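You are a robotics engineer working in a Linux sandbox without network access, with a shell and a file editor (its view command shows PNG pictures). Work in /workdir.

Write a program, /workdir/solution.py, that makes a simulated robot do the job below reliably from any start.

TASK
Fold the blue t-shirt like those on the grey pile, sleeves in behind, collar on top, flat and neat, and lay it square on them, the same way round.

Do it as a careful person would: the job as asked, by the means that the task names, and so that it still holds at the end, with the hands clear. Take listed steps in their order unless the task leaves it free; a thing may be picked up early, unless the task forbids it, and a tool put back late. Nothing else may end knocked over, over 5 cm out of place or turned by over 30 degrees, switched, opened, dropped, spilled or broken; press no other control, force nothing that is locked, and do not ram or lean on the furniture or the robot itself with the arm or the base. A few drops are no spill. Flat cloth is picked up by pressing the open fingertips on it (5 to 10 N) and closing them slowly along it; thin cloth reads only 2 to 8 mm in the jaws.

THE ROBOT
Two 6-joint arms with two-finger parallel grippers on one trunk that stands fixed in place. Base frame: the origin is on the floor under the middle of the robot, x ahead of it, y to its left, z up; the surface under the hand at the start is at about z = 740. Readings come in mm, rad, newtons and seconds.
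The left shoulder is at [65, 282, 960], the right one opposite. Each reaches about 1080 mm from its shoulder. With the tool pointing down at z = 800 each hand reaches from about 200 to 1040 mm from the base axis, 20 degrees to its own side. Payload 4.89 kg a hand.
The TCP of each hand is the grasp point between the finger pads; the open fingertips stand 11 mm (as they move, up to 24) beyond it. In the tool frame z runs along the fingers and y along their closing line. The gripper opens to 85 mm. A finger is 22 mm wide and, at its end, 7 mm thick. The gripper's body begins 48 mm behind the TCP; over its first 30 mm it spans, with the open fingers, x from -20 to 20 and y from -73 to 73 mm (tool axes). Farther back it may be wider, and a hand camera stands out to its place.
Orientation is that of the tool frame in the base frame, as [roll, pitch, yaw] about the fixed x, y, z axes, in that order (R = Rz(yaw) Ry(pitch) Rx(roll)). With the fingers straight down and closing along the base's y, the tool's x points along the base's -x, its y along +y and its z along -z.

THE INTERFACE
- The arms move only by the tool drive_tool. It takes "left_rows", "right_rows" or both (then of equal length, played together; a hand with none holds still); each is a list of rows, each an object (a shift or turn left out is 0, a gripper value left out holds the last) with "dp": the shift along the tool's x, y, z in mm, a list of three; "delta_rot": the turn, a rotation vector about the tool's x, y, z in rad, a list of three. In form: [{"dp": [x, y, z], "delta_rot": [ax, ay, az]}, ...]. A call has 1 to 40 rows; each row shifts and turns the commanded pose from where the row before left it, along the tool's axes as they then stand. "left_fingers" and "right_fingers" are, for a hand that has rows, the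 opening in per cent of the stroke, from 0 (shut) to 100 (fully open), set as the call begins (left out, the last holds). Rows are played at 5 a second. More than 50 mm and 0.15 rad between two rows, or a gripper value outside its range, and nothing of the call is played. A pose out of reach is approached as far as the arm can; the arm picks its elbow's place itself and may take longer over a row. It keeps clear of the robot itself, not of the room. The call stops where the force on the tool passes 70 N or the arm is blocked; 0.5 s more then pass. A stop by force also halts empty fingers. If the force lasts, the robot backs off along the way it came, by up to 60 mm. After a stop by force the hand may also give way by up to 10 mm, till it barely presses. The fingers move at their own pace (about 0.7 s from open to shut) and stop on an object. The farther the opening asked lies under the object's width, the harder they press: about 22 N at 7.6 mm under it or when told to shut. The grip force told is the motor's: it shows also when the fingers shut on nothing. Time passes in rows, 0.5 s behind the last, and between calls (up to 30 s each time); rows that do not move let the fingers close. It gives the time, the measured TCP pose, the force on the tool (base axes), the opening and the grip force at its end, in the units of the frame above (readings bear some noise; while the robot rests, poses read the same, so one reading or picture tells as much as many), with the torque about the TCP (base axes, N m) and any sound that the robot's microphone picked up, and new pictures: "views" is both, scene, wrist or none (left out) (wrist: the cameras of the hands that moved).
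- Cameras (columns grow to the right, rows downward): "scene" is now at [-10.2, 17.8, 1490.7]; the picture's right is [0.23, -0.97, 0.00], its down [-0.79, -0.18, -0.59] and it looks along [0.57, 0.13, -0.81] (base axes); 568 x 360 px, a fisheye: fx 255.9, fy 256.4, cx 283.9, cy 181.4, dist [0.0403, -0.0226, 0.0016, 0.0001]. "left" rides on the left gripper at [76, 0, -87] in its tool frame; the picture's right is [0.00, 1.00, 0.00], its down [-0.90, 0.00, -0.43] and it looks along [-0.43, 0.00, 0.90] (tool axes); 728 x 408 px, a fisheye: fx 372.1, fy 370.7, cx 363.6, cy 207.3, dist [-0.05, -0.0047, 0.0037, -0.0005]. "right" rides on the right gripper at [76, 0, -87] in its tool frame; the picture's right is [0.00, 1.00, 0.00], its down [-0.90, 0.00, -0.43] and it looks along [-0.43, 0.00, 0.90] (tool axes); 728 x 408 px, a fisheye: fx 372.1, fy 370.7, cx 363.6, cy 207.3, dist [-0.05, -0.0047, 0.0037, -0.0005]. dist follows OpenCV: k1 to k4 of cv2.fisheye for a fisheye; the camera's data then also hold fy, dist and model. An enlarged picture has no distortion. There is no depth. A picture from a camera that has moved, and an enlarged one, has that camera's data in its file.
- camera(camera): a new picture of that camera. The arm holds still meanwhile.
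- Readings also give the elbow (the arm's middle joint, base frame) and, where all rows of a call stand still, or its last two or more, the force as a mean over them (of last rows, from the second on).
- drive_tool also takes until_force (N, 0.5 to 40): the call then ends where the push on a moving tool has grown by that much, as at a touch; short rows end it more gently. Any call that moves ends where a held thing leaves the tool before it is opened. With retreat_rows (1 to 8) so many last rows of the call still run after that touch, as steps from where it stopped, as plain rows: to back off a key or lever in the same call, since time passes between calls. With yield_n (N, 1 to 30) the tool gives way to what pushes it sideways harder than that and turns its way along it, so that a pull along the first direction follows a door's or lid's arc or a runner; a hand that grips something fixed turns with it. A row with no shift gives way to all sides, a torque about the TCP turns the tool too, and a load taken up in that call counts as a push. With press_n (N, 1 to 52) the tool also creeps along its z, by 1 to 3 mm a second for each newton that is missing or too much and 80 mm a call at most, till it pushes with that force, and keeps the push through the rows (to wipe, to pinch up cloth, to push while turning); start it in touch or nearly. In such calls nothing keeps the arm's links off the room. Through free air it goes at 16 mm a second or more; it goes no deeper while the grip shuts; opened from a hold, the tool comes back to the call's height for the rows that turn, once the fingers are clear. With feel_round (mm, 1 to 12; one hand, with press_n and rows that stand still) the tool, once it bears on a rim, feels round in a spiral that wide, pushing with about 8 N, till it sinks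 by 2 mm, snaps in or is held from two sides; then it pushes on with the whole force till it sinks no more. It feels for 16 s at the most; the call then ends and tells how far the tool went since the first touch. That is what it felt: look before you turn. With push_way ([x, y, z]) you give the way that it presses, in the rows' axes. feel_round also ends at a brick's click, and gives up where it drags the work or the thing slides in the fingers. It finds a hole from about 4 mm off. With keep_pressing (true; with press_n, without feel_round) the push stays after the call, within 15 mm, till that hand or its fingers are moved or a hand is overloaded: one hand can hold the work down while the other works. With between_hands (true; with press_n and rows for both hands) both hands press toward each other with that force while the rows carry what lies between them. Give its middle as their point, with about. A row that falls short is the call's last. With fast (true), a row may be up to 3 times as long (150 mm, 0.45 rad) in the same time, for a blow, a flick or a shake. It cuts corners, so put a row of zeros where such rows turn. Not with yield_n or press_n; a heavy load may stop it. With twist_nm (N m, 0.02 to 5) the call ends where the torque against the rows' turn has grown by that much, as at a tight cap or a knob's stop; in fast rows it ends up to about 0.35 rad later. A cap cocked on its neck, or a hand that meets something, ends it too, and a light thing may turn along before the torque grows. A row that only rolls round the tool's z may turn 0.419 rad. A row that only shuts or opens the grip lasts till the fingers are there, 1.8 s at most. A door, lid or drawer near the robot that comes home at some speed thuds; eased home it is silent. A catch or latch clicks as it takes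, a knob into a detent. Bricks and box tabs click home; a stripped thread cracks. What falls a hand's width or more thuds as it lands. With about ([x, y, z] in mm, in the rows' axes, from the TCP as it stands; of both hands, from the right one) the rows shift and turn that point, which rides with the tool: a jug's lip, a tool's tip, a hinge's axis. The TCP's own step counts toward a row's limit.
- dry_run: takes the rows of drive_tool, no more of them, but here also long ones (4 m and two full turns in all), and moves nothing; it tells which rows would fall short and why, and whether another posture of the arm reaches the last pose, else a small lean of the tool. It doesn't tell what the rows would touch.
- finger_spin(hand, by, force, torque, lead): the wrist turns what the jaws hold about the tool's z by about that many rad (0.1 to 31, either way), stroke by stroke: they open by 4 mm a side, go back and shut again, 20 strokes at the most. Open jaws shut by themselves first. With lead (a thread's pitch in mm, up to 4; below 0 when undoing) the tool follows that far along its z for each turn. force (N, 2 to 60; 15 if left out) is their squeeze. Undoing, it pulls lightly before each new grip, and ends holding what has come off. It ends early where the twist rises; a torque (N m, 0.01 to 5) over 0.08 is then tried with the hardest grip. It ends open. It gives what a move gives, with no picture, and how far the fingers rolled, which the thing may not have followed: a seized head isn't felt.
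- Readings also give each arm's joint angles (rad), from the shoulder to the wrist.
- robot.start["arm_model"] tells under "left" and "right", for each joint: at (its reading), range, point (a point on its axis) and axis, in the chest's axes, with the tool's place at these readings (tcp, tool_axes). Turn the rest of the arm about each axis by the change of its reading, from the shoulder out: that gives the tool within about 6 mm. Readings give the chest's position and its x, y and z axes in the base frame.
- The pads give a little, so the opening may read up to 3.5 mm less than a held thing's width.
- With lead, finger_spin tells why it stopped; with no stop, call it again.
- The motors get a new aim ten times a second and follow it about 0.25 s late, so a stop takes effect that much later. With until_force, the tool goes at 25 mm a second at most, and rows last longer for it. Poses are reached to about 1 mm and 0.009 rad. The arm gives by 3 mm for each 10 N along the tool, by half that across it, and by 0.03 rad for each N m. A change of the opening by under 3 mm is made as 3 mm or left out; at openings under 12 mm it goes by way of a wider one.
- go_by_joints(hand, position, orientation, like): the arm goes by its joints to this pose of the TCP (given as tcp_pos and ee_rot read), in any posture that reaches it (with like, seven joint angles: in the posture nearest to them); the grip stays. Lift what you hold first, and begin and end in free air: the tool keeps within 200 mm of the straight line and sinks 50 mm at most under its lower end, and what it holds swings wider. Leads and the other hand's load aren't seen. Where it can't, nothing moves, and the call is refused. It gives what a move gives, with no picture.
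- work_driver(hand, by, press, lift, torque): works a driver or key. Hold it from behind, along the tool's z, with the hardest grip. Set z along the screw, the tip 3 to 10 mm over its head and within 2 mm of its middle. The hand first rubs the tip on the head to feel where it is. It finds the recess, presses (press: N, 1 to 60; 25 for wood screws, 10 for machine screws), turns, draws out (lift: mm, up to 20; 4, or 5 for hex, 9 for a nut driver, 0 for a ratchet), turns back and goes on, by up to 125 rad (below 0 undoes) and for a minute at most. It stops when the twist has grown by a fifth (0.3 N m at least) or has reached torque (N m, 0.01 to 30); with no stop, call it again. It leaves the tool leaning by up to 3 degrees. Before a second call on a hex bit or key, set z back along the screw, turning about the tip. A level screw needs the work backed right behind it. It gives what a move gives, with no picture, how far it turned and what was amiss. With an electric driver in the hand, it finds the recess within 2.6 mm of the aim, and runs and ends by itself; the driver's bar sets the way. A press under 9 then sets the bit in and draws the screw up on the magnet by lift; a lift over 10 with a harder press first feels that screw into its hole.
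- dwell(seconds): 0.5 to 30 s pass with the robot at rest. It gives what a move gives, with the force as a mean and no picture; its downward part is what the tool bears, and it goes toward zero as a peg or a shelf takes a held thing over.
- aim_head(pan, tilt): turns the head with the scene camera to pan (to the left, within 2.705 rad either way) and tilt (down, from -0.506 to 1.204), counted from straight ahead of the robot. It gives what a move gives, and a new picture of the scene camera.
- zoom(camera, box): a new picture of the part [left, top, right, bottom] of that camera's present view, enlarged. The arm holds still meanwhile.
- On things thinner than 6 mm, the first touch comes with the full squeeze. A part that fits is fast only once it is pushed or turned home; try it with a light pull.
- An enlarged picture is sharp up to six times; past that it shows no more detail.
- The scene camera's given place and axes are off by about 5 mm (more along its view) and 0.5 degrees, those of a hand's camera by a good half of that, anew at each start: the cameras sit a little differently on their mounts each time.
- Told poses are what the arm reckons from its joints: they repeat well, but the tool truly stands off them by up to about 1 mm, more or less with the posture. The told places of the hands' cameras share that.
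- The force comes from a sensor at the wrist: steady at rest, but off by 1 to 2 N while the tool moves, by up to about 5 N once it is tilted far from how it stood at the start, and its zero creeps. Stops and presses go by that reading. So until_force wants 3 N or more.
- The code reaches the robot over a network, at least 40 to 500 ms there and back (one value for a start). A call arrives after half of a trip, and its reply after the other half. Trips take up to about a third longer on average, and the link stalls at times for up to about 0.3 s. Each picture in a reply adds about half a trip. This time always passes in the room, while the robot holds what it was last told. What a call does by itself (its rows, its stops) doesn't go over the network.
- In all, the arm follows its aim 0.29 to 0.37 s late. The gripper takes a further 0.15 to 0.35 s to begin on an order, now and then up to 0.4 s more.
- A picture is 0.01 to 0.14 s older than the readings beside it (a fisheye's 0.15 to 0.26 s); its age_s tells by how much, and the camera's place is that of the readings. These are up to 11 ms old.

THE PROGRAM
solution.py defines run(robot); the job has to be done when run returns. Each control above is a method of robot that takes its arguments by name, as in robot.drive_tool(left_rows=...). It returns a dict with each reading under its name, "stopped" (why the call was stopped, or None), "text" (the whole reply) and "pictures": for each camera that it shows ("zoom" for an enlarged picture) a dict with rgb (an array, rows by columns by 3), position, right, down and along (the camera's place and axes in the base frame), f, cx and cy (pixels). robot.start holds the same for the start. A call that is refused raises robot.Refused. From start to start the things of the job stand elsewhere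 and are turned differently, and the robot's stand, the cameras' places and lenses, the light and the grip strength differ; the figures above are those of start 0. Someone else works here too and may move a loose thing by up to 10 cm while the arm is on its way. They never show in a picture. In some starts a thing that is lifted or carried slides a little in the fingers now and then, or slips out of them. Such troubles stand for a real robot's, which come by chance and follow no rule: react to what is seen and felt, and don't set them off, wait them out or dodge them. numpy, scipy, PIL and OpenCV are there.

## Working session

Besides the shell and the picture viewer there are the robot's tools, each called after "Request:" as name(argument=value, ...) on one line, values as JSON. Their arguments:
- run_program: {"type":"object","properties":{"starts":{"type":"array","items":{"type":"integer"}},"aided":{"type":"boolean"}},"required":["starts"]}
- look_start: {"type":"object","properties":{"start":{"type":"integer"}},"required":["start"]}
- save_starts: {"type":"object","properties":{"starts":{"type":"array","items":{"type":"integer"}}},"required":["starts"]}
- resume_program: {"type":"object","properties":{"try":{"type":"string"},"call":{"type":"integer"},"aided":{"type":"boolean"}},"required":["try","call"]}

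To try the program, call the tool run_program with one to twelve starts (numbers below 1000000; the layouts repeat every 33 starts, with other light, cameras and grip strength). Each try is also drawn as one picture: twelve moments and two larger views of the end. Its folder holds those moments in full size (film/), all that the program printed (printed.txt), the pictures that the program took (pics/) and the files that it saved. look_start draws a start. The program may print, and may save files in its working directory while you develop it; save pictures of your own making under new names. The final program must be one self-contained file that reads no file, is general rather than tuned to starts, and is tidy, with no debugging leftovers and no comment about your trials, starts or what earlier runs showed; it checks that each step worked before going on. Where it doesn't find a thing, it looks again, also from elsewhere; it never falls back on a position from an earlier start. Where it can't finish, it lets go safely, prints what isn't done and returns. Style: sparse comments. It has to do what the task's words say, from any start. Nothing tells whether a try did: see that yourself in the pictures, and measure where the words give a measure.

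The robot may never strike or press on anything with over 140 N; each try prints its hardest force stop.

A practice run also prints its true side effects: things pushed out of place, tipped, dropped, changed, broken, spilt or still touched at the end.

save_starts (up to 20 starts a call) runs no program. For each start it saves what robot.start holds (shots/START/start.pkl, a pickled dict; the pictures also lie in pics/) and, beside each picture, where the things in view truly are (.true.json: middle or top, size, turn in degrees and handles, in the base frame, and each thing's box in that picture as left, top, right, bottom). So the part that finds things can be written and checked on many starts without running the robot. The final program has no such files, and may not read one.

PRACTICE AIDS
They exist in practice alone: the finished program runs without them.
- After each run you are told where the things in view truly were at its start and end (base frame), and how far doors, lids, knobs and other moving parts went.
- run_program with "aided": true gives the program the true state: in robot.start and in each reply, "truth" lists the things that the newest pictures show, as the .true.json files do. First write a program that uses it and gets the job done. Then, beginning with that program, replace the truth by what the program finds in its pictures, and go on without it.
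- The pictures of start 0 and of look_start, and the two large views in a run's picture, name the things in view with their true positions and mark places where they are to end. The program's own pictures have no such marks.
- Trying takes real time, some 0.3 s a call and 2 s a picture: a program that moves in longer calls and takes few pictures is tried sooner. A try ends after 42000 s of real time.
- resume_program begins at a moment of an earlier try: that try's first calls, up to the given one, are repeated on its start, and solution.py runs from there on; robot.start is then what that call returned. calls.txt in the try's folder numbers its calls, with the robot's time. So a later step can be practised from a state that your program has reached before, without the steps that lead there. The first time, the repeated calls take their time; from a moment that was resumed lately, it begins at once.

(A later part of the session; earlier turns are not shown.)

```bash
cd /workdir && cat dev/xbase.py dev/x1.py dev/mk.sh && cat dev/allfake.sh && wc -l dev/*.py solution.py
```

```text
V = dict(press=9.0, stretch=4.0, hem=18, lead=15, taut=8, taut1=16, down=250, end=6, take=np.array([3, 15]), rise=225, open=42.0, steps=31, redo=11, force=1, gap=920,
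         length=374, r1=0.52, r2=0.58, taut3=6, extra3=30, open2=75.0, taut2=6, extra=30, down2=200, peel=(250, 150, 50, -100), tab=28, open3=60.0, thin=4.8)
_N = [0]


def snap(job, name, pattern=None):
    plan = job.shirt.plan; im = plan.rgb.copy(); im[~plan.seen] //= 3
    if pattern is not None:
        for p, g in zip(pattern.at(*pattern.MODEL.T), pattern.gaps):
            cv2.circle(im, tuple(plan.index(p)[::-1].round().astype(int).tolist()), 1, (0, 255, 0) if g < 12 else (255, 0, 0), -1)
    else:
        _N[0] += 1
        _pickle.dump(dict(zoom=job.room.zoom, scene=job.room.scene, truth=job.robot.truth, error=job.room.error, call=job.robot.n), open(f'v{_N[0]:02d}.pkl', 'wb'))
    log('SNAP', _N[0], name, 'error', job.room.error)
    cv2.imwrite(f'v{_N[0]:02d}.png', im[::-1, ::-1, ::-1])



def top(job, packet):
    plan = packet.shape.plan; im = plan.rgb.copy(); im[~plan.seen] //= 3
    pile = job.room.pile
    a, b = packet.own(packet.shape.points); b = b + packet.length / 2
    prof = np.array([[np.max(s * a[np.abs(b - d) < 12], initial=0) for d in (40, 110, 180, 250, 305)] for s in (1, -1)])
    log('PROFILE', prof.sum(0).round().astype(int), 'L', prof[0].round().astype(int), 'R', prof[1].round().astype(int))
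    cv2.polylines(im, [plan.index(pile.at(np.array([143, -143, -143, 143]), np.array([186, 186, -186, -186])))[:, ::-1].round().astype(np.int32)], True, (255, 0, 0))
    _N[0] += 1; cv2.imwrite(f'v{_N[0]:02d}.png', im[::-1, ::-1, ::-1]); cv2.imwrite('top.png', im[::-1, ::-1, ::-1]); log('SNAP', _N[0], 'top at call', job.robot.n)


def run(robot):
    robot = Spy(robot); s = layout_of(robot.start)
    V.update(VARIANTS.get(s, {})); log('V', V)
    job = Job(robot)
    try:
        job.begin(); left = job.fold()
    except (Again, Hopeless) as e:
        left = repr(e)
    log('END', left); print('END', left, 'snaps', _N[0], 'pile home', job.tidy_up())


VARIANTS = {}
#!/bin/sh
cd /workdir/dev; cat core.py body.py vis.py room.py prim.py pile.py job.py dbg.py xbase.py $1 > ../solution.py; cat core.py body.py vis.py room.py prim.py pile.py job.py > lib.py; echo "log=snap=lambda *a:None" >> lib.py
cd /workdir/dev; python fake.py $(seq 0 16) > /tmp/f1.txt 2>&1 & python fake2.py $(seq 17 32) > /tmp/f2.txt 2>&1; wait; cat /tmp/f1.txt /tmp/f2.txt | cut -c1-200
    14 dev/big.py
   107 dev/body.py
    14 dev/cal.py
    19 dev/ch.py
    42 dev/chain.py
    20 dev/cmpv.py
    14 dev/cmpv2.py
    10 dev/cmpv3.py
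    12 dev/col.py
    10 dev/cor.py
   125 dev/core.py
    44 dev/dbg.py
    10 dev/dry.py
     8 dev/e.py
    23 dev/e2.py
    64 dev/e3.py
    11 dev/e4.py
    25 dev/e5.py
    18 dev/e6.py
    17 dev/e7.py
    14 dev/e8.py
     4 dev/ed.py
    14 dev/face.py
   120 dev/fake.py
   120 dev/fake2.py
    33 dev/first.py
    19 dev/fview.py
    17 dev/gf.py
    11 dev/grip.py
    11 dev/hang.py
    23 dev/held.py
   519 dev/job.py
    13 dev/knee.py
  1596 dev/lib.py
  1474 dev/lib_old.py
    10 dev/map.py
    13 dev/mont.py
    24 dev/moved.py
    13 dev/pick.py
   184 dev/pile.py
    16 dev/piles.py
     8 dev/pin.py
    17 dev/pins.py
    13 dev/plans.py
   218 dev/prim.py
    14 dev/prior.py
    29 dev/refake.py
    16 dev/refit.py
    13 dev/replan.py
    10 dev/res.py
   101 dev/room.py
    26 dev/second.py
    15 dev/seq.py
    18 dev/sides.py
    11 dev/t30.py
    11 dev/tint.py
    18 dev/tools.py
     8 dev/tops.py
     9 dev/tops2.py
    12 dev/tucks.py
    13 dev/unc.py
     8 dev/unc2.py
   341 dev/vis.py
    26 dev/why.py
    28 dev/why2.py
    18 dev/why3.py
    28 dev/why4.py
    14 dev/x1.py
    58 dev/x2.py
    18 dev/x3.py
    28 dev/xbase.py
  1681 solution.py
  7683 total
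```

```bash
cd /workdir && cat dev/job.py
```

```text
class Job(PileHandler):
    def __init__(self, robot):
        super().__init__(robot)
        self.shirt = self.collar = None
        # Where a true corner of the shirt is known to lie, and whether the shirt lies in a line between two.
        self.corner, self.lined = None, False
        self.expected, self.sides = None, 0

    def look(self, scene=None, z=TABLE + 3):
        room = self.room
        room.update(self.park() if scene is None else scene)
        shirt = room.whole(z).blue()
        if shirt is None:
            room.update(room.survey())
            shirt = room.whole(z).blue()
        self.shirt = shirt and room.close(shirt.inside, z).blue()
        if self.shirt is None:
            raise Hopeless("the blue shirt is not to be seen on the table")
        snap(self, 'look')

    def shows_front(self, pattern):
        self.room.close(pattern.at(np.array([0, 0, 200, 200]), np.array([-130, 130, 130, -130])), TABLE, 10)
        score = pattern.neck_seam(self.room.zoom)
        log('   seam', round(score, 2))
        return score > 0.95

    def point(self, tip):
        """The spot nearest to a tip of the cloth where the fingers have level ground."""
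        room, inward = self.room, self.shirt.inward(tip)
        xys = tip + np.outer(np.arange(21, 90, 8), inward)
        xy = xys[np.argmax(np.minimum(room.plan.read(room.from_other, xys), np.abs(room.plan.read(room.from_pile, xys))) > 24)]
        return Spot(xy, heading(across(inward)), np.pi / 2, tip - xy)

    def line_out(self, corner):
        """Hangs the shirt from a corner, or else from any point, and lays it in a line."""
        shirt = self.shirt
        merit = 40 * np.minimum(shirt.normals @ unit(-shirt.centre) + 0.3, 0) + 70 * shirt.sharpness(shirt.points)
        if corner is not None:
            merit -= np.linalg.norm(shirt.points - corner, axis=1)
        lines = {h: self.plan_line(h) for h in HANDS}
        for tip in shirt.points[np.argsort(-merit)[12 * self.misses::3]]:
            for hand in sorted((h for h in HANDS if lines[h]), key=lambda h: SIDE[h] * (-150 - tip[1])):
                spots = {hand: self.point(tip)}
                for grip in self.grips(spots, above=8.0):
                    if self.refuge(hand, [grip[1][hand]], self.PARKED[other(hand)]) is None:
                        break
                    self.pinch(spots, grip, shirt)
                    self.lay_line(hand, lines[hand])
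                    self.lined = corner is not None and np.linalg.norm(tip - corner) < 70
                    return
        raise Hopeless("the shirt lies out of reach")

    def lay_line(self, hand, legs):
        """The point that hangs lowest is a true corner, and it ends the line."""
        self.go({hand: self.lifted(hand, self.body.now[hand], 90), "speed": 250}, *legs)
        end = self.body.tip(hand)[:2]
        self.look(self.let_go())
        self.corner = self.shirt.points[np.argmax(np.linalg.norm(self.shirt.points - end, axis=1))]

    def plan_line(self, hand):
        room, length = self.room, 660.0
        xs, ys = np.arange(max(room.near + 150, 440), room.near + 380, 30), room.middle + np.arange(-300, 400, 25)
        middles = np.stack(np.meshgrid(xs, ys), -1).reshape(-1, 2)
        clearance = room.clearance(middles[:, None] + np.outer(np.linspace(-1, 1, 15), [0, length / 2 + 40])).min(1)
        cost = 0.1 * np.abs(middles - [min(room.near + 270, 740), room.middle + 60]) @ [2, 0.5] - np.minimum(clearance, 80)
        for middle in middles[np.argsort(cost)][:60]:
            ends = {h: middle + [0, SIDE[h] * length / 2] for h in HANDS}
            if not any(self.grips({h: Spot(xy, 0.0, 0.6) for h, xy in ends.items()})):
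                continue
            for first, last in ((ends[hand], ends[other(hand)]), (ends[other(hand)], ends[hand])):
                legs = self.legs({hand: self.body.arms[hand].bearing(middle)}, ({hand: first}, 720, 0, {"speed": 550}),
                                 ({hand: first}, 720, 0, {"rows": 2}), ({hand: last + 0.12 * (first - last)}, 60, 0, {"speed": 450}),
                                 ({hand: last}, 10, 0, {"speed": 300}))
                if legs and all(self.apart({hand: leg[hand], other(hand): self.aside(other(hand))}, 35) for leg in legs):
                    return legs
        return None

    def placements(self, holds, marks, aim):
        """Places on the table for two hands, the best first.

        Holds and marks lie ahead and to the left of a common middle, which should be near x = aim. A mark also
        has the clearance that it needs and may name the hand that has to reach it, from no farther than its last number.
        """
        room = self.room
        middles = np.stack(np.meshgrid(np.arange(aim - 180, aim + 181, 15), room.middle + np.arange(-350, 450, 10)), -1).reshape(-1, 2)
        found = []
        for angle in np.arange(-3, 4) * 0.06:
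            cost = 0.15 * np.abs(middles[:, 0] - aim) + 90 * abs(angle)
            margin = np.full(len(middles), 40.0)
            for ahead, left, need, hand, reach in marks:
                xy = middles + spun([ahead, left], angle)
                spare = room.clearance(xy) - need
                margin = np.minimum(margin, spare)
                cost += 1.5 * np.maximum(-spare, 0) + 2 * np.maximum(xy[:, 0] - room.far + (95 if hand else 20), 0)
                cost += 2 * np.maximum(room.near + need + 15 - xy[:, 0], 0)
                if hand:
                    r = np.linalg.norm(xy - self.body.arms[hand].base[:2], axis=1)
                    cost += 0.4 * np.maximum(r - reach + 70, 0)
                    cost += 2 * (np.maximum(r - reach, 0) + np.maximum(self.NEAREST + 25 - r, 0) + np.maximum(room.right + 150 - xy[:, 1], 0))
            cost -= 0.4 * margin
            found += [(cost[k], {h: middles[k] + spun(holds[h], angle) for h in HANDS}) for k in np.argsort(cost)[2 * np.arange(16)**2]]
        return sorted(found, key=lambda each: each[0])

    def lay_out(self, spots, places, hang, going=1, span=None, longest=None):
        """Hangs the shirt from two spots and lays it down going away from the robot (1) or toward it (-1).

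        With longest, the hands first draw the cloth taut. Returns where they let go, or None if there was no way to do it.
        """
        b = self.body

        def plan(low, held, span, widths):
            yaws = {h: low[h][3] - heading(held["left"] - held["right"]) for h in HANDS}
            for cost, ends in places(span):
                along, middle = unit(ends["left"] - ends["right"]), (ends["left"] + ends["right"]) / 2
                pair = lambda back, width: {h: middle + going * back * across(along) + SIDE[h] * width / 2 * along for h in HANDS}
                twist = heading(along)
                down = self.legs(yaws, (pair(90, span), 55, twist, {"speed": 400}), (pair(0, span), 8, twist, {"speed": 200}))
                for back in np.arange(min(hang + 70, middle[0] - 250 if going > 0 else 999), hang - 170, -30) if down else ():
                    up = self.legs(yaws, (pair(back, widths[-1]), hang + 30, twist, {"speed": 500}))
                    if up:
                        up.insert(0, dict(up[0], **{h: up[0][h] + [*(SIDE[h] * (widths[0] - widths[-1]) / 2 * along), 0, 0, 0, 0] for h in HANDS}))
                    if up and self.free(up + down, up[0]):
                        log('   lay', going, round(cost), *ends.values(), 'back', round(back), 'lean', *[np.hypot(*l[h][4:]).round(1) for l in up + down for h in HANDS])
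                        return up, down
            return None

        def first_plan(low, held):
            apart = np.linalg.norm(held["left"] - held["right"])
            return plan(low, held, span, (min(apart, span) - 20, longest)) if longest else plan(low, held, apart + V['taut1'], (apart + V['taut1'],))

        for grip in islice(self.grips(spots, above=8.0 if longest else 5.0), 3):
            planned = first_plan(grip[1], {h: s.xy for h, s in spots.items()})
            if planned:
                break
        else:
            return None
        held = self.pinch(spots, grip, self.shirt)
        low = dict(b.now)
        up, down = first_plan(low, held) or planned
        self.go(dict({h: self.lifted(h, low[h], 80) for h in HANDS}, speed=250), up[0])
        if longest:
            self.go(dict(up[1], speed=60), until_force=V['stretch'])
            span = np.linalg.norm(b.tip("left") - b.tip("right")) - 10
            log('   span', round(span))
            planned = plan(low, held, span, (span,))
            if planned is None:
                raise Again("no room to lay the shirt")
            up, down = planned
        self.go(up[0], {"rows": 1}, *down)
        ends = {h: b.tip(h)[:2] for h in HANDS}
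        self.look(self.let_go())
        return ends

    def by_ends(self):
        """Spreads a shirt that lies in a line from its two ends."""
        def places(span):
            holds = {h: (0, SIDE[h] * span / 2) for h in HANDS}
            marks = [(*holds[h], 50, h, self.LEANING - 25) for h in HANDS]
            marks += [(-back, a, 20, None, 0) for back, wide in ((0, 150), (220, 250), (425, 130)) for a in (-wide, wide)]
            return self.placements(holds, marks, np.clip(self.room.near + 490, 780, min(1020, self.room.far - 100)))

        ends = sorted(self.shirt.ends(), key=lambda xy: -xy[1])
        if ends[0][1] - ends[1][1] < 450 or not self.lay_out(dict(zip(HANDS, map(self.point, ends))), places, 490, 1, 770, 860):
            return False
        # What hung lowest is a true corner too, and less twisted than those that were held.
        (a, b), points = self.shirt.ends(), self.shirt.points
        depths = np.minimum(np.abs((points - a) @ across(unit(b - a))), 300)
        self.corner = points[np.argmax(depths + 450 * self.shirt.sharpness(points))]
        return True

    def by_side(self, pattern, side, shoulder, hem, flip, open_side):
        """Lays the shirt across the table from two spots on one side; what lies beyond them ends under it unless it flips."""
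        holds = spun(np.array([shoulder.xy, hem.xy]) - pattern.origin, -pattern.angle) * [1, side]
        if hem.outward is not None:
            holds[1] = LENGTH - 22, 212
        order = HANDS if shoulder.xy[1] > hem.xy[1] else HANDS[::-1]
        for top, bottom in (order, order[::-1])[:1 + (abs(pattern.down[1]) < 0.5)]:
            going = side * SIDE[top] * (-1 if flip else 1)

            def places(span):
                middle = holds.mean(0)
                spot = lambda down, aside: (going * (aside - middle[1]), SIDE[bottom] * (down - middle[0]) * span / np.linalg.norm(holds[1] - holds[0]))
                marks = [(*spot(*xy), 32, h, self.LEANING) for h, xy in zip((top, bottom), holds)]
                marks += [(*spot(d, a), 32, h, self.UPRIGHT + 40) for h, d in ((top, 55), (bottom, 672)) for a in open_side]
                marks += [(*spot(d, a), 3, None, 0) for d, a in ((0, 75), (0, -75), (LENGTH, 143), (LENGTH, -220), *product((200, 450, LENGTH), (-100, 60)))]
                centre = max(self.room.near + (300 if going > 0 else 230), 540)
                return self.placements({top: spot(*holds[0]), bottom: spot(*holds[1])}, marks, centre + going * middle[1])

            stretch = {} if hem.outward is None else {"span": np.linalg.norm(holds[1] - holds[0]), "longest": 680}
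            log('   side', side, 'flip', flip, 'top', top, 'going', going, holds.round().tolist())
            ends = self.lay_out({top: shoulder, bottom: hem}, places, holds[0, 1] + 370, going, **stretch)
            if ends:
                down = unit(ends[bottom] - ends[top])
                self.expected = ends[top] - spun([holds[0, 0], going * SIDE[top] * holds[0, 1]], heading(down)), heading(down)
                return True
        return False

    def lay_again(self, pattern, flip):
        """Takes the better side by its shoulder and its hem corner, which lets the other side fall open."""
        for side in sorted((1, -1), key=lambda s: -pattern.share(aside=(75 * s, 400 * s))):
            corner = pattern.at(LENGTH, 245 * side)
            tip = self.shirt.tip(corner, unit(corner - pattern.at(400, 0)), 170)
            for aside in (185, 150, 230, 105) if tip is not None else ():
                if pattern.share((0, 150), (side * (aside - 35), side * (aside + 35))) > 0.8:
                    xy = pattern.at(np.interp(aside, HALF[3:7, 1], HALF[3:7, 0]), side * aside)
                    xy = xy - pattern.down * (np.nan_to_num(self.shirt.edge(xy, -pattern.down)) - 24)
                    hem = self.point(tip)
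                    line = heading(across(hem.xy - xy))
                    if self.by_side(pattern, side, Spot(xy, line, 1.1), hem._replace(line=line), flip, (-143, -215)):
                        return True
        return False

    def fold_line(self, pattern, asides):
        """The spots on a lengthwise fold line next to the shoulder and to the hem."""
        spots = []
        for down, aside, out, inset in ((33, asides[0], -1, 22), (LENGTH, asides[1], 1, V['hem'])):
            xy = pattern.at(down, aside)
            insets = np.arange(inset, 110, 8)
            line = xy + np.outer(np.nan_to_num(self.shirt.edge(xy, out * pattern.down)) - insets, out * pattern.down)
            room = np.minimum(*(self.room.clearance(line + s * across(pattern.down)) for s in (-36, 36)))
            spots.append(Spot(line[np.argmax(room > 26)], pattern.angle + np.pi / 2))
        return spots

    def fold_first(self, pattern):
        """Lifts the shirt by the fold line of a side that lies open and lays it with that side under it."""
        for side in sorted((1, -1), key=lambda s: -pattern.at(345, 200 * s)[0]):
            spots = self.fold_line(pattern, side * (STRIP / 2 + V['take']))
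            if pattern.lies_open(side) and self.by_side(pattern, side, *spots, False, (-STRIP[0] / 2,)):
                return True
        return False

    def tuck(self, spots, toward, rise, above, shifts=(0,), opening=42.0):
        """Folds under: pinches the fold line at both ends, lifts it till the flap hangs and brings it back."""
        lead = V['lead']

        def plan(low, held, shift):
            taut = {h: xy + V['taut'] * unit(xy - held[other(h)]) for h, xy in held.items()}
            by = lambda d: {h: xy + d * toward for h, xy in taut.items()}
            legs = self.legs({h: low[h][3] for h in HANDS}, (by(20), 30, 0, {"speed": 150}), (by(rise + 10 - shift), rise, 0, {"speed": 300}),
                             (by(rise + 10 - shift), rise, 0, {"rows": 2}), (by(rise - 20 - lead - shift), rise - 25, 0, {"speed": 200}),
                             (by(45 - lead - shift), 45, 0, {"speed": V['down']}), (by(V['end'] - shift), above + 3, 0, {"speed": 110}))
            return legs if legs and self.free(legs, low) else None

        order = HANDS if spots[0].xy[1] > spots[1].xy[1] else HANDS[::-1]
        for shift, hands in product(shifts, (order, order[::-1])):
< truncated lines 248-257 >
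...self.let_go()
        return None

    def fold_error(self, pattern, side):
        """By how much that side is too wide at the shoulder and at the hem, and how far it is from straight."""
        # Seen from the head, a raised fold seems farther off than it is.
        widths = pattern.widths(side) + 2 - 6 * side * across(pattern.down)[0]
        ends = np.array([widths[:2].mean(), widths[-2:].mean()])
        return ends - STRIP / 2, np.abs(widths - np.linspace(*ends, len(widths))).max()

    def folded_side(self, pattern):
        """The side that lies folded under along its line while the other lies open."""
        for side in (1, -1):
            log('   widths', side, pattern.widths(side).round().astype(int), pattern.lies_open(side))
        for side in (1, -1):
            error, bend = self.fold_error(pattern, side)
            if np.all(np.abs(error) < [17, 24]) and bend < 30 and pattern.lies_open(-side, 24):
                return side
        return None

    def fold_second(self, pattern, first):
        asides = -first * (STRIP / 2 - 0.7 * self.fold_error(pattern, first)[0])
        scene = self.tuck(self.fold_line(pattern, asides), first * across(pattern.down), V['rise'], 5.0, opening=V['open'])
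        if scene is None:
            return False
        self.look(scene, TABLE + 6)
        snap(self, 'fit', pattern)
        self.collar = -pattern.down
        return True

    def cross_line(self, folded, down, hands, ratio):
        """Spots for both hands that far from the collar end, that part of the width apart."""
        middle, out = folded.at(0, folded.length / 2 - down), across(folded.collar)
        probe = middle + (down > folded.length - 60) * 25 * folded.collar
        left, right = (folded.width / 2 + np.nan_to_num(folded.shape.edge(probe + s * folded.width / 2 * out, s * out)) for s in (1, -1))
        return {hand: Spot(middle + (left - right + side * ratio * (left + right)) / 2 * out, heading(folded.collar))
                for hand, side in zip(hands, (1, -1))}

    def plan_carry(self, low, held, collar, hang, place, top, peel):
        """Legs that let the shirt hang from both hands and lay it at the place, the collar first."""
        twist = heading(place.collar) - heading(collar)
        middle = (held["left"] + held["right"]) / 2
        arms = {h: xy - middle + V['taut3' if top else 'taut2'] * unit(xy - middle) for h, xy in held.items()}
        pair = lambda xy, angle: {h: xy + spun(arms[h], angle) for h in HANDS}
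        first, last, high = middle + peel * collar, place.at(0, V['extra3' if top else 'extra']), hang + 85
        ways = [(pair(middle, 0), self.room.ground(middle) - TABLE + 35, 0, {"speed": 120}), (pair(first, 0), hang + 15, 0, {"speed": 250}),
                (pair(first, 0), high, 0, {"speed": 200})]
        ways += [(pair(first + t * (last - first), t * twist), high, t * twist, {"rows": 2}) for t in (1 - np.cos(np.arange(1, 9) * np.pi / 8)) / 2]
        ways += [(pair(last, twist), top + hang + 40, twist, {"rows": 4}), (pair(last, twist), top + hang + 5, twist, {"speed": 150})]
        ways += [(pair(place.at(0, d - hang), twist), top + h, twist, {"speed": v}) for d, h, v in ((45, 50, V['down2']), (0, 14, 100))]
        legs = self.legs({h: low[h][3] for h in HANDS}, *ways, rolls={h: low[h][4:] @ way(low[h][3]) for h in HANDS})
        return legs if legs and self.free(legs, low) else None

    def choose_carry(self, lines, collar, hang, opening, places, top, length, count=40):
        """The first place that can be reached from one of the lines, with its spots, grip, peel and legs."""
        choices = [(spots, list(islice(self.grips(spots, opening=opening, above=12.0), count))) for spots in lines]
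        for place in places:
            for spots, grips in choices:
                crossed = (spots["left"].xy - spots["right"].xy) @ across(collar) < 0 and place.collar @ collar < 0.5
                for grip, peel in product(() if crossed else grips, V['peel']):
                    plan = partial(self.plan_carry, collar=collar, hang=hang, place=place.moved(length / 2 * place.collar), top=top, peel=peel)
                    legs = plan(grip[1], {h: s.xy for h, s in spots.items()})
                    if legs:
                        return place, spots, grip, plan, legs
        return None

    def carry(self, folded, down, ratio, opening, places, top, length):
        """Takes the shirt by a line across it and lays it on the first place in reach, its part beyond the line under it."""
        lines = [self.cross_line(folded, down, hands, ratio) for hands in (HANDS, HANDS[::-1])]
        choice = self.choose_carry(lines, folded.collar, down - opening / 2 + 3, opening, places, top, length)
        if choice is None:
            log('   OUT OF REACH')
            return False
        place, spots, grip, plan, legs = choice
        log('   carry', *[s.xy.round() for s in spots.values()], place.centre.round(), place.collar, plan.keywords['peel'], *[legs[k][h][4:].round(1) for k in (0, 11, -1) for h in HANDS])
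        self.go(self.PARKED)
        held = self.pinch(spots, grip, folded.shape, opening)
        log('   held', *[self.body.read(h, "gripper_width") for h in HANDS])
        if min(self.body.read(h, "gripper_width") for h in HANDS) < V['thin'] and self.misses < 2:
            raise Again("only the top layer is held")
        legs = plan(self.body.now, held) or legs
        self.go(*legs[:12], views="scene")
        self.go(*legs[12:])
        self.collar = place.collar
        self.look(self.let_go(), TABLE + top + 12)
        return True

    def free_places(self):
        """Places on the table from which the folded shirt can be carried onto the pile, those like the pile's first."""
        room = self.room
        centres = np.stack(np.meshgrid(room.near + np.arange(110, 480, 20), np.arange(-300, 460, 20)), -1).reshape(-1, 2)
        goals = [goal for thrift in (0.15, 0.42, 2.0) for goal in [self.within_reach(thrift=thrift)] if goal]
        if not goals:
            raise Hopeless("the pile cannot be brought within reach")
        for to, goal in product((self.home.collar, way(0), way(-np.pi / 2), way(np.pi / 2)), goals):
            rim = np.stack([Place(centres, to).at(a, b) for a in (-140, 0, 140) for b in (-215, -90, 90, 190)], 1)
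            spare = np.minimum(room.plan.read(room.from_other, rim) + 10, room.plan.read(self.swept(goal), rim) - 15).min(1)
            spare = np.minimum(spare, rim[..., 0].min(1) - room.near + 20 * round(abs(to[1])))
            cost = self.strain(centres, to, 860) + 4 * np.maximum(15 - spare, 0) - 0.5 * np.minimum(spare, 50)
            for k in np.argsort(cost)[np.arange(7)**2]:
                place = Place(centres[k], to)
                line = {h: Spot(place.at(72 * SIDE[h], -175), heading(to)) for h in HANDS}
                if spare[k] > -15 and self.choose_carry([line], to, 330, V['open3'], [goal], PILE_TOP - TABLE, FOLDED, 6):
                    yield place

    def strip(self):
        """The shirt with both sides folded under, if it lies so."""
        strip = Folded(self.shirt, self.collar)
        fault = strip.fault((STRIP[0] - 15, STRIP[1] + 26), (LENGTH - 30, LENGTH + 30))
        return None if fault else strip

    def packet(self, z, slack=0):
        """The shirt folded across as well, as a hand camera sees it, and what is wrong with it."""
        plan = self.misses < 3 and self.overhead(Place(self.shirt.centre, self.collar), z)
        shirt = plan and plan.blue()
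        packet = Folded(shirt or self.shirt, self.collar)
        top(self, packet)
        limits = np.array([-24 - slack, 22 + slack])
        return packet, packet.fault(WIDTH + limits, FOLDED + limits)

    def fold_across(self, strip):
        return self.carry(strip, V['length'], V['r1'], V['open2'], self.free_places(), 0.0, FOLDED)

    def stack(self, packet, on_pile):
        """Lays the folded shirt on the pile or, where the hands cannot manage that, at a better place on the table."""
        room = self.room
        take = packet, packet.length - V['tab'], V['r2'], V['open3']
        if not on_pile:
            self.check_pile()
            goal = self.within_reach(packet.shape)
            if goal:
                self.slide(goal.centre)
            room.update(self.park())
        return (self.carry(*take, [room.pile], PILE_TOP - TABLE, packet.length)
                or self.carry(*take, self.free_places(), 0.0, packet.length))

    def off_pile(self, packet):
        """How far the folded shirt's edges are from the pile's, at most."""
        shift = self.uncovered(packet.shape)
        log('   uncovered', shift.round())
        if np.linalg.norm(shift) > 12:
            self.room.pile = self.room.pile.moved(shift)
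        aside, along = self.room.pile.own(packet.shape.points)
        edges = np.array([aside.max(), -aside.min(), along.max(), -along.min()]) - np.repeat([WIDTH, FOLDED], 2) / 2
        log('PLACED', 'edges', edges.round(), 'ang', round(np.degrees(wrap(heading(packet.collar) - heading(self.room.pile.collar))), 1))
        return np.abs(edges).max()

    def spread(self):
        """One step toward a shirt that lies front up with both sides folded under; returns whether that was the last."""
        shirt, pattern = self.shirt, Pattern(self.shirt, self.room.near, self.expected)
        corner, lined = self.corner, self.lined
        log('   expected', self.expected, pattern.origin, pattern.angle)
        self.corner, self.lined, self.expected = None, False, None
        snap(self, 'fit', pattern)
        log('   merit', round(pattern.quality, 2), 'area', round(shirt.area / 1000))
        if pattern.quality > 0.28 and shirt.area > 140e3 and self.sides < 7 and self.misses < 3:
            self.sides += 1
            front, first = self.shows_front(pattern), self.folded_side(pattern)
            if front and first and abs(pattern.down[1]) > 0.9 and self.fold_second(pattern, first):
                return True
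            if (front and self.fold_first(pattern)) or self.lay_again(pattern, not front) or self.lay_again(pattern, front):
                return False
            corner = pattern.corner() if corner is None else corner
        self.sides = 0
        try:
            if not (lined and self.misses < 2 and self.by_ends()):
                self.line_out(corner)
        except Again:
            if not self.lifted_off():
                self.corner, self.lined = corner, lined
            raise
        return False

    def lifted_off(self):
        return [h for h in self.holding if self.body.now[h][2] > TABLE + 150]

    def on_pile(self):
        return np.mean(self.room.plan.read(self.room.from_pile, self.shirt.inside[::20]) < 0) > 0.3

    def fold(self):
        """Goes by what the shirt looks like after each step, and spreads it anew where a fold went wrong.

        Returns what is left undone, if anything.
        """
        stage, lays = "heap", 0
        for left in range(V['steps'], 0, -1):
            try:
                if self.misses:
                    self.recover()
                if stage == "heap":
                    if self.home is None:
                        self.find_pile()
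                    if self.misses < 3:
                        self.make_room(self.on_pile())
                    self.look()
                    stage, lays = "loose", 0
                elif stage == "loose":
                    stage = "strip" if self.spread() else "loose"
                elif stage == "strip":
                    strip = self.misses < 5 and self.strip()
                    stage = "folded" if strip and self.fold_across(strip) else "loose"
                elif stage == "folded":
                    on_pile = self.on_pile()
                    packet, fault = self.packet(PILE_TOP + 8 if on_pile else TABLE + 8)
                    off = on_pile and self.off_pile(packet) > 21
                    if on_pile and V['force'] and left >= 15: V['force'] = 0; fault = 'FORCED'
                    if on_pile and (not (fault or off) or left < V['redo']):
                        self.overlay = packet.centre - self.room.pile.centre
                        stage, flaw = "stacked", fault or off and "it does not lie square on the pile"
                    elif (fault and left >= V['redo']) or lays > 2 or self.misses > 4 or not self.stack(packet, on_pile):
                        log('REDO', fault)
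                        stage = "heap"
                    else:
                        lays += 1
                else:
                    self.slide(self.home.centre, laden=True)
                    self.look(z=PILE_TOP + 12)
                    packet, fault = self.packet(PILE_TOP + 8, slack=8)
                    log('   uncovered', self.uncovered(packet.shape).round())
                    if np.linalg.norm(self.uncovered(packet.shape)) > 30:
                        fault = "it has slid on the pile"
                    if not fault or left < V['redo']:
                        return flaw or fault
                    stage = "heap"
                self.misses = 0
            except (Again, ValueError, self.robot.Refused) as trouble:
                log('AGAIN', trouble, *([] if isinstance(trouble, Again) else ['CRASH', __import__('traceback').format_exc()]))
                self.misses += 1
        return "it could not be folded and laid on the pile"

    def recover(self):
        """Puts down what the hands still hold and looks again."""
        b = self.body
        hands = [h for h in self.lifted_off() if b.read(h, "gripper_width") >= 0.7]
        lines = {h: legs for h in hands for legs in [self.plan_line(h)] if legs}
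        if lines and self.misses < 4:
            hand = min(lines, key=lambda h: np.linalg.norm(lines[h][0][h][:2] - b.now[h][:2]))
            idle, self.holding = other(hand), {hand}
            b.play(b.paths([{idle: b.now[idle], "rows": 3}, {idle: self.aside(idle)}]), **{idle + "_fingers": 50})
            self.lay_line(hand, lines[hand])
            return
        if hands:
            b.play(b.paths([{h: np.r_[b.now[h][:2], TABLE + 140, b.now[h][3:]] for h in hands}]), until_force=15)
        self.holding = {h for h in HANDS if h in hands or b.now[h][2] < TABLE + 150}
        self.look(self.let_go(60.0) if self.holding else None)

    def begin(self):
        self.body.play(self.body.paths([self.PARKED]))
        self.look(self.room.survey())

    def tidy_up(self):
        """Empties the hands, returns the pile and parks the hands; returns whether the pile is in its place."""
        placed = True
        for attempt in range(3 if self.home else 0):
            try:
                if self.holding or attempt:
                    self.recover()
                placed = self.slide(self.home.centre, self.on_pile())
                break
            except (Again, Hopeless, ValueError, self.robot.Refused):
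                placed = False
        self.park()
        return placed
```

```bash
cd /workdir && cat dev/dbg.py && sed -i 's/force=1/force=0/' dev/xbase.py && sh dev/mk.sh x1.py && time sh dev/allfake.sh
```

```text
import time as _time, pickle as _pickle, glob as _glob, json as _json
np.set_printoptions(precision=2, suppress=True, linewidth=200, legacy='1.25')
_LOG = open('log.txt', 'a')


def log(*a):
    print(*a, file=_LOG, flush=True)


class Spy:
    def __init__(self, robot):
        self._r = robot; self.start = robot.start; self.Refused = robot.Refused; self.n = 0; self.t0 = _time.time(); self.truth = robot.start.get('truth')
    def __getattr__(self, name):
        f = getattr(self._r, name)
        def g(**kw):
            t = _time.time(); r = f(**kw); self.n += 1
            if r.get('truth'): self.truth = r['truth']
            opt = {k: (len(v) if k.endswith('rows') else round(v, 2) if isinstance(v, float) else v) for k, v in kw.items()}
            s = f"#{self.n} {name} {opt} real {_time.time()-t:.0f}/{_time.time()-self.t0:.0f} clock {r.get('clock')}"
            for h in HANDS:
                if h + '_rows' in kw and h + '_tcp_pos' in r:
                    s += f"\n    {h} {r[h+'_tcp_pos']} F {r[h+'_force']} w {r[h+'_gripper_width']} g {r[h+'_finger_force']}"
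            for line in r['text'].split('\n'):
                if 'joints allow' in line: continue
                if ':' not in line[:45] or 'stopped' in line or 'reach' in line or 'sound' in line or 'heard' in line or 'short' in line:
                    if name in ('drive_tool', 'dry_run'): s += '\n    ! ' + line[:300]
            for th in r.get('truth') or []:
                if 'own_corners' in th and name == 'drive_tool':
                    s += f"\n    T {[[int(x) for x in c] for c in th['own_corners']]} neck {[int(x) for x in th['neck']]} open {th['lies_open']} top {th['top_z']}"
            if r.get('pictures'):
                _pickle.dump({'pictures': r['pictures'], 'truth': r.get('truth'), 'state': {k: v for k, v in r.items() if k not in ('pictures', 'truth')}}, open(f'c{self.n:03d}_{name}.pkl', 'wb'))
            log(s)
            return r
        return g
    def shirt(self):
        return [t for t in self.truth if 'blue' in t['name']][0]


def layout_of(start):
    tab = _json.load(open('/workdir/dev/layouts.json'))
    p = np.array(start['left_tcp_pos'] + start['right_tcp_pos'])
    return int(np.argmin([np.linalg.norm(p - np.array(v)) for v in tab]))
0 200 llfffsp.Pp. END None snaps 14 pile home True [ 0. -3.] clock 215.0 cpu 8 0 
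1 250 llfffsp.Pp. END None snaps 14 pile home True [ 0. -2.] clock 218.0 cpu 8 0 
2 250 .llfffsp.Pp. END None snaps 14 pile home True [ 0. -2.] clock 226.0 cpu 8 0 
3 500 .llfffsp.Pp. END None snaps 14 pile home True [-6. -3.] clock 251.9 cpu 13 0 
4 400 .llfffsp.Pp. END None snaps 14 pile home True [ 0. -3.] clock 227.6 cpu 8 0 
5 550 .llfffsp.Pp. END None snaps 14 pile home True [-8. -2.] clock 263.8 cpu 8 0 
6 250 .llfffsp.Pp. END None snaps 14 pile home True [ 0. -2.] clock 225.4 cpu 8 0 
7 200 .llfffsp.Pp. END None snaps 14 pile home True [ 0. -2.] clock 226.6 cpu 8 0 
8 300 .llfffsp.Pp. END None snaps 14 pile home True [ 0. -3.] clock 227.6 cpu 8 0 
9 400 .llfffsp.Pp. END None snaps 14 pile home True [-0. -3.] clock 228.8 cpu 8 0 
10 250 .llfffsp.Pp. END None snaps 14 pile home True [ 0. -3.] clock 227.2 cpu 8 0 
11 300 .llfffsp.Pp. END None snaps 14 pile home True [ 0. -3.] clock 226.8 cpu 9 0 
12 300 .llfffsp.Pp. END None snaps 14 pile home True [ 0. -3.] clock 226.4 cpu 8 0 
13 450 .llfffsp.Pp. END None snaps 14 pile home True [-8. -2.] clock 251.0 cpu 8 0 
14 300 .llfffsp.Pp. END None snaps 14 pile home True [ 0. -3.] clock 223.4 cpu 9 0 
15 450 .llfffsp.Pp. END None snaps 14 pile home True [ 0. -2.] clock 227.8 cpu 7 0 
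16 400 .llfffsp.Pp. END None snaps 14 pile home True [ 0. -4.] clock 225.2 cpu 8 0 
17 250 .llfffsp.Pp. END None snaps 14 pile home True [ 0. -3.] clock 224.2 cpu 8 0 
18 300 .llfffsp.Pp. END None snaps 14 pile home True [ 0. -3.] clock 226.4 cpu 8 0 
19 300 .llfffsp.Pp. END None snaps 14 pile home True [ 0. -2.] clock 224.8 cpu 8 0 
20 250 .llfffsp.Pp. END None snaps 14 pile home True [ 0. -3.] clock 222.6 cpu 8 0 
21 450 llfffsp.Pp. END None snaps 14 pile home True [-8. -3.] clock 237.8 cpu 8 0 
22 400 .llfffsp.Pp. END None snaps 14 pile home True [ 0. -2.] clock 226.4 cpu 8 0 
23 300 .llfffsp.Pp. END None snaps 14 pile home True [ 0. -2.] clock 224.2 cpu 8 0 
24 200 .llfffsp.Pp. END None snaps 14 pile home True [ 0. -3.] clock 227.4 cpu 8 0 
25 250 .llfffsp.Pp END None snaps 14 pile home True [0. 1.] clock 211.6 cpu 9 0 
26 300 .llfffsp.Pp. END None snaps 14 pile home True [ 0. -3.] clock 226.8 cpu 8 0 
27 400 .llfffsp.Pp. END None snaps 14 pile home True [ 0. -4.] clock 231.1 cpu 8 0 
28 350 llfffsp.Pp. END None snaps 14 pile home True [ 0. -4.] clock 211.0 cpu 8 0 
29 400 .llfffsp.Pp. END None snaps 14 pile home True [ 0. -4.] clock 229.8 cpu 8 0 
30 550 .llfffsp.Pp. END None snaps 14 pile home True [-6. -3.] clock 254.2 cpu 53 0 
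31 500 .llfffsp.Pp. END None snaps 14 pile home True [-8. -5.] clock 256.6 cpu 7 0 
32 200 .llfffsp.Pp. END None snaps 14 pile home True [ 0. -3.] clock 226.2 cpu 8 0 
real	2m55.455s
user	5m10.024s
sys	0m1.896s
```

```bash
cd /workdir && cat dev/fake.py
```

```text
"""Kinematic stand-in with drawn pictures: catches coding errors and unreachable plans. usage: fake.py starts..."""
import sys,copy,os,io,contextlib,traceback,time; sys.path.insert(0,'/workdir'); sys.path.insert(0,'/workdir/dev')
os.makedirs('/tmp/fake',exist_ok=True); os.chdir('/tmp/fake'); open('log.txt','w')
import solution as S
from solution import way,across,unit,heading,spun,at,HANDS,OUTLINE
from tools import *
from scipy.spatial.transform import Rotation as Ro
TC={6:100,14:100,13:-50,1:-450,31:-300,5:-100,24:100,25:150,30:150,2:50,3:100}
PILES={5:(862,-547,-91),31:(844,-658,-107)}
def clip(poly,n,c):
    out=[]
    for a,b in zip(poly,np.roll(poly,-1,0)):
        da,db=a@n-c,b@n-c
        if da<=0: out.append(a)
        if da*db<0: out.append(a+(b-a)*da/(da-db))
    return np.array(out)
FOLD=clip(clip(clip(OUTLINE,np.array([0,1.]),143),np.array([0,-1.]),143),np.array([1.,0]),360)
class Fake:
    class Refused(Exception): pass
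    def __init__(s,n):
        s.n=n; s.start=start(n); th=json.load(open(f'/workdir/shots/{n}/pics/000_scene.true.json'))['things']
        for f in glob.glob(f'/workdir/shots/{n}/pics/*.true.json'): th+=json.load(open(f))['things']
        p=[t for t in th if 'folded' in t['name'] and t['centre'][2]>760]; s.pile=(*p[0]['centre'][:2],p[0]['yaw']) if p else PILES[n]
        t=th[0]; c=np.array(t['centre'][:2]); s.poly=np.array([t['own_corners'][0][:2],c+[-60,-20],c+[-60,-110],c+[90,-100],c+[140,20],c+[30,120],c+[-60,110]]); s.z=742
        s.st=copy.copy(s.start); s.arms={h:S.Arm(h,s.start) for h in HANDS}; s.st['text']=''; s.pan=s.start['head pan, tilt'][0]; s.stage='heap'; s.grip={}; s.front=False
        s.xe=XE[n]; s.tc=TC.get(n,0); s.path=''; s.top=0; s.truth(); s.start['truth']=s.st['truth']; s.bad=0; s.notes=[]
    def truth(s): s.st['truth']=[dict(name='blue',own_corners=[[0,0,0],[1,0,0]],neck=[0,1 if s.front else -1,0],lies_open=0,top_z=0)]
    def draw(s,pos,right,down,along,f,w,h):
        pic=dict(position=np.array(pos,float),right=right,down=down,along=along,f=f,cx=w/2,cy=h/2,rgb=np.zeros((h,w,3),np.uint8)); im=pic['rgb']; im[:]=(150,147,138)
        def fill(poly,z,col):
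            P=np.c_[poly,np.full(len(poly),z)]-pos; P=clip(P,-along,-30)
            if len(P)>2: cv2.fillPoly(im,[np.round(16*np.c_[w/2+f*(P@right)/(P@along),h/2+f*(P@down)/(P@along)]).astype(np.int32)],col,cv2.LINE_AA,4)
        box=lambda a,b,c,d: np.array([[a,c],[b,c],[b,d],[a,d]],float)
        fill(box(s.xe-12,s.xe+700,s.tc-800,s.tc+800),740,(190,150,105)); fill(box(s.xe+14,s.xe+680,s.tc-780,s.tc+780),740,(200,195,165))
        fill(box(s.xe+265,s.xe+605,s.tc+503,s.tc+775),810,(200,198,190))
        for z in (745,755,765,775): fill(spun(FOLD-[174,0],np.radians(s.pile[2]-90))+s.pile[:2],z,(100,102,104))
        fill(s.poly,s.z,(65,88,115)); return pic
    def scene(s,aim=None,f=150.,w=568,h=360):
        pos=np.array([-10,18,1490.]); a=at(way(s.pan)*np.cos(.87),-np.sin(.87)) if aim is None else aim; r=unit(np.cross(a,[0,0,1.])); return s.draw(pos,r,np.cross(a,r),a,f,w,h)
    def reply(s,pics):
        s.truth(); return dict(s.st,pictures=pics)
    def tip(s,h): return (np.array(s.st[h+'_tcp_pos'])+24*Ro.from_euler('xyz',s.st[h+'_ee_rot']).as_matrix()[:,2])[:2]
    def put(s,m,w,body=None):
        (m0,m1),(w0,w1)=np.array(m,float),np.array(w)
        for k in ((1,-1) if body is not None else (s.k,)):
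            a=heading(w1-w0)-heading((m1-m0)*[1,k]); T=lambda p,k=k,a=a:spun((np.asarray(p,float)-(m0+m1)/2)*[1,k],a)+(w0+w1)/2
            if body is None or (T(s.shape.mean(0))-w0)@across(w1-w0)*((body-w0)@across(w1-w0))>0: break
        s.T=T; s.I=lambda p:spun(np.asarray(p,float)-(w0+w1)/2,-a)*[1,k]+(m0+m1)/2; s.k=k; s.front=k>0; s.poly=s.T(s.shape)
    def cut(s,shape,m,keep,more=0):
        n=across(unit(m[1]-m[0])); n=-n*np.sign((keep-m[0])@n); return clip(shape,n,n@m[0]+more)
    def release(s):
        T={h:s.tip(h) for h in s.grip}; hs=list(T); W=[T[h] for h in hs]
        if len(T)==2 and s.stage in('packet','strip','placed'):
            to=-across(unit(T['left']-T['right'])); to=to*np.sign(-across(s.grip['left']-s.grip['right'])@(s.to if s.stage!='strip' else s.T([0,0])-s.T([100,0]))); s.to=to; mid=np.mean(W,0); s.poly=spun(FOLD-[338 if s.stage=='strip' else 306,0],heading(-to))+mid
            on=np.linalg.norm(mid+150*to-s.pile[:2])<100; s.z=787 if on else 750; s.stage='placed' if on else 'packet'; s.path+='P'*bool(on)
        elif len(T)==1:
            if s.path.count('l')>1: s.notes.append('relined')
            a=W[0]; d=unit(s.high-a); s.poly=np.array([a-15*d,a+300*d+80*across(d),a+690*d+50*across(d),a+680*d-70*across(d),a+350*d-90*across(d)]); s.stage='line'
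        elif s.stage=='line':
            m=np.array([[690,-245.],[159,370.]])[::1 if s.n%2 else -1]*[1,1 if s.n%4<2 else -1]; s.shape=s.cut(OUTLINE,m,np.zeros(2)); s.put(m,W,s.high); s.stage='flat'
        else:
            m=np.array([s.I(s.grip[h]) for h in hs])
            if s.top>1200: s.shape=s.cut(OUTLINE,m,np.array([345.,0]),-12); s.put(m,W,s.high); s.stage='flat'
            else:
                s.shape=s.cut(s.shape,m,np.array([100.,0])); s.put(m,W); s.stage='strip'; s.z=745
        s.path+=s.stage[0]; s.grip={}; s.top=0
    def drive_tool(s,**kw):
        s.st=copy.copy(s.st); s.st['stopped']=None
        assert not (kw.get('fast') and 'press_n' in kw)
        if any(kw.get(h+'_fingers',0)>6 for h in s.grip): s.release()
        n=len(kw.get('left_rows') or kw.get('right_rows')); assert n<=40
        for i in range(n):
            B={}
            for h in HANDS:
                p=np.array(s.st[h+'_tcp_pos']); R=Ro.from_euler('xyz',s.st[h+'_ee_rot']).as_matrix()
                if kw.get(h+'_rows'):
                    r=kw[h+'_rows'][i]; k=3 if kw.get('fast') else 1
                    assert np.linalg.norm(r['dp'])<=50*k and np.linalg.norm(r['delta_rot'])<=.15*k,r
                    p=p+R@r['dp']; R=R@Ro.from_rotvec(r['delta_rot']).as_matrix()
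                    q,sp=s.arms[h].solve(p,R); q0=s.arms[h].solve(np.array(s.st[h+'_tcp_pos']),Ro.from_euler('xyz',s.st[h+'_ee_rot']).as_matrix())[0]
                    if sp<-3 or np.any(q<s.arms[h].range[:,0]-.03) or np.any(q>s.arms[h].range[:,1]+.03) or np.abs(q-q0).max()>2: s.notes.append(f'{s.stage}: unreachable {h} {p.round()} {s.arms[h].solve(p,R)[0].round(2)} {s.arms[h].solve(p,R)[1]:.0f}')
                    s.st[h+'_tcp_pos']=p.round(1).tolist(); s.st[h+'_ee_rot']=Ro.from_matrix(R).as_euler('xyz').tolist()
                    tp=p+11*R[:,2]
                    if not s.grip and tp[2]<765 and s.st[h+'_gripper_width']>80:
                        c=way(np.radians(s.pile[2]+90)); d=tp[:2]-s.pile[:2]; q=np.array([d@c,d@across(c)]); pen=np.array([183 if q[0]>0 else 191,154])-abs(q)
                        if pen.min()>0:
                            k=np.argmin(pen); sh=-np.sign(q[k])*pen[k]*(c,across(c))[k]; mv=unit((R@r['dp'])[:2]); sh=mv*(sh@sh)/(mv@sh) if mv@unit(sh)>.9 else sh; s.pile=(*(s.pile[:2]+sh),s.pile[2]); s.path+='.'*(s.path[-1:]!='.')
                            if s.stage=='placed': s.poly=s.poly+sh
                    if h in s.grip and p[2]>s.top-5: s.high=s.tip(h); s.top=max(s.top,p[2])
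                B[h]=s.arms[h].balls(p,R)
                if (B[h][0][:,0]+B[h][1]).max()>s.xe+695: s.notes.append(f'{s.stage}: WALL {h}')
            (a,ra),(b,rb)=B.values(); g=(np.linalg.norm(a[:,None]-b[None],axis=2)-ra[:,None]-rb).min()
            if g<0: s.notes.append(f'{s.stage}: ARMS {g:.0f} {s.tip(HANDS[0]).round()} {s.tip(HANDS[1]).round()}')
            if kw.get('until_force',99)<9 and np.linalg.norm(s.tip('left')-s.tip('right'))>(765 if s.stage=='line' else 590): s.st['stopped']='force'; break
        for h in HANDS:
            if h+'_fingers' in kw and kw.get(h+'_rows'):
                s.st[h+'_gripper_width']=max(6,kw[h+'_fingers']*.85)
                if kw[h+'_fingers']==0 and h not in s.grip: s.grip[h]=s.tip(h)
        for h in HANDS: s.st[h+'_force']=[0,0,7. if 'press_n' in kw else 0]
        s.st['clock']=round(s.st['clock']+.9+.2*n,1); pics={}
        if kw.get('views') in('scene','both'): pics['scene']=s.scene()
        if kw.get('views') in('wrist','both'):
            for h in HANDS:
                R=Ro.from_euler('xyz',s.st[h+'_ee_rot']).as_matrix(); pics[h]=s.draw(np.array(s.st[h+'_tcp_pos'])+R@[76,0,-87],R@[0,1,0],R@unit([-.9,0,-.43]),R@unit([-.43,0,.9]),330.,728,408)
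        return s.reply(pics)
    def aim_head(s,pan,tilt): s.pan=pan; return s.reply({'scene':s.scene()})
    def camera(s,camera): return s.reply({'scene':s.scene()})
    def zoom(s,camera,box):
        p=s.scene(); ray=lambda u,v: unit(p['along']+p['right']*(u-284)/150+p['down']*(v-180)/150); C=[ray(box[i],box[j]) for i in(0,2) for j in(1,3)]; a=unit(sum(C))
        return s.reply({'zoom':s.scene(a,284/np.tan(max(np.arccos(c@a) for c in C)),568,568)})
if __name__=='__main__':
    V0=dict(getattr(S,'V',{}))
    for n in sys.argv[1:] or range(33):
        if V0: S.V.update(V0)
        F=Fake(int(n)); S.Job.shows_front=lambda self,p:F.front; o=io.StringIO(); t=time.time(); p0=np.array(F.pile); S._N[0]=0
        if hasattr(S,'log'): S.log('START',n)
        try:
            with contextlib.redirect_stdout(o): S.run(F)
        except Exception: print(traceback.format_exc()[-200:])
        print(n,F.xe,F.path,o.getvalue().strip()[:150],(F.pile-p0)[:2].round(),'clock',F.st['clock'],f'cpu {time.time()-t:.0f}',len(F.notes),F.notes[:1] or '')
```

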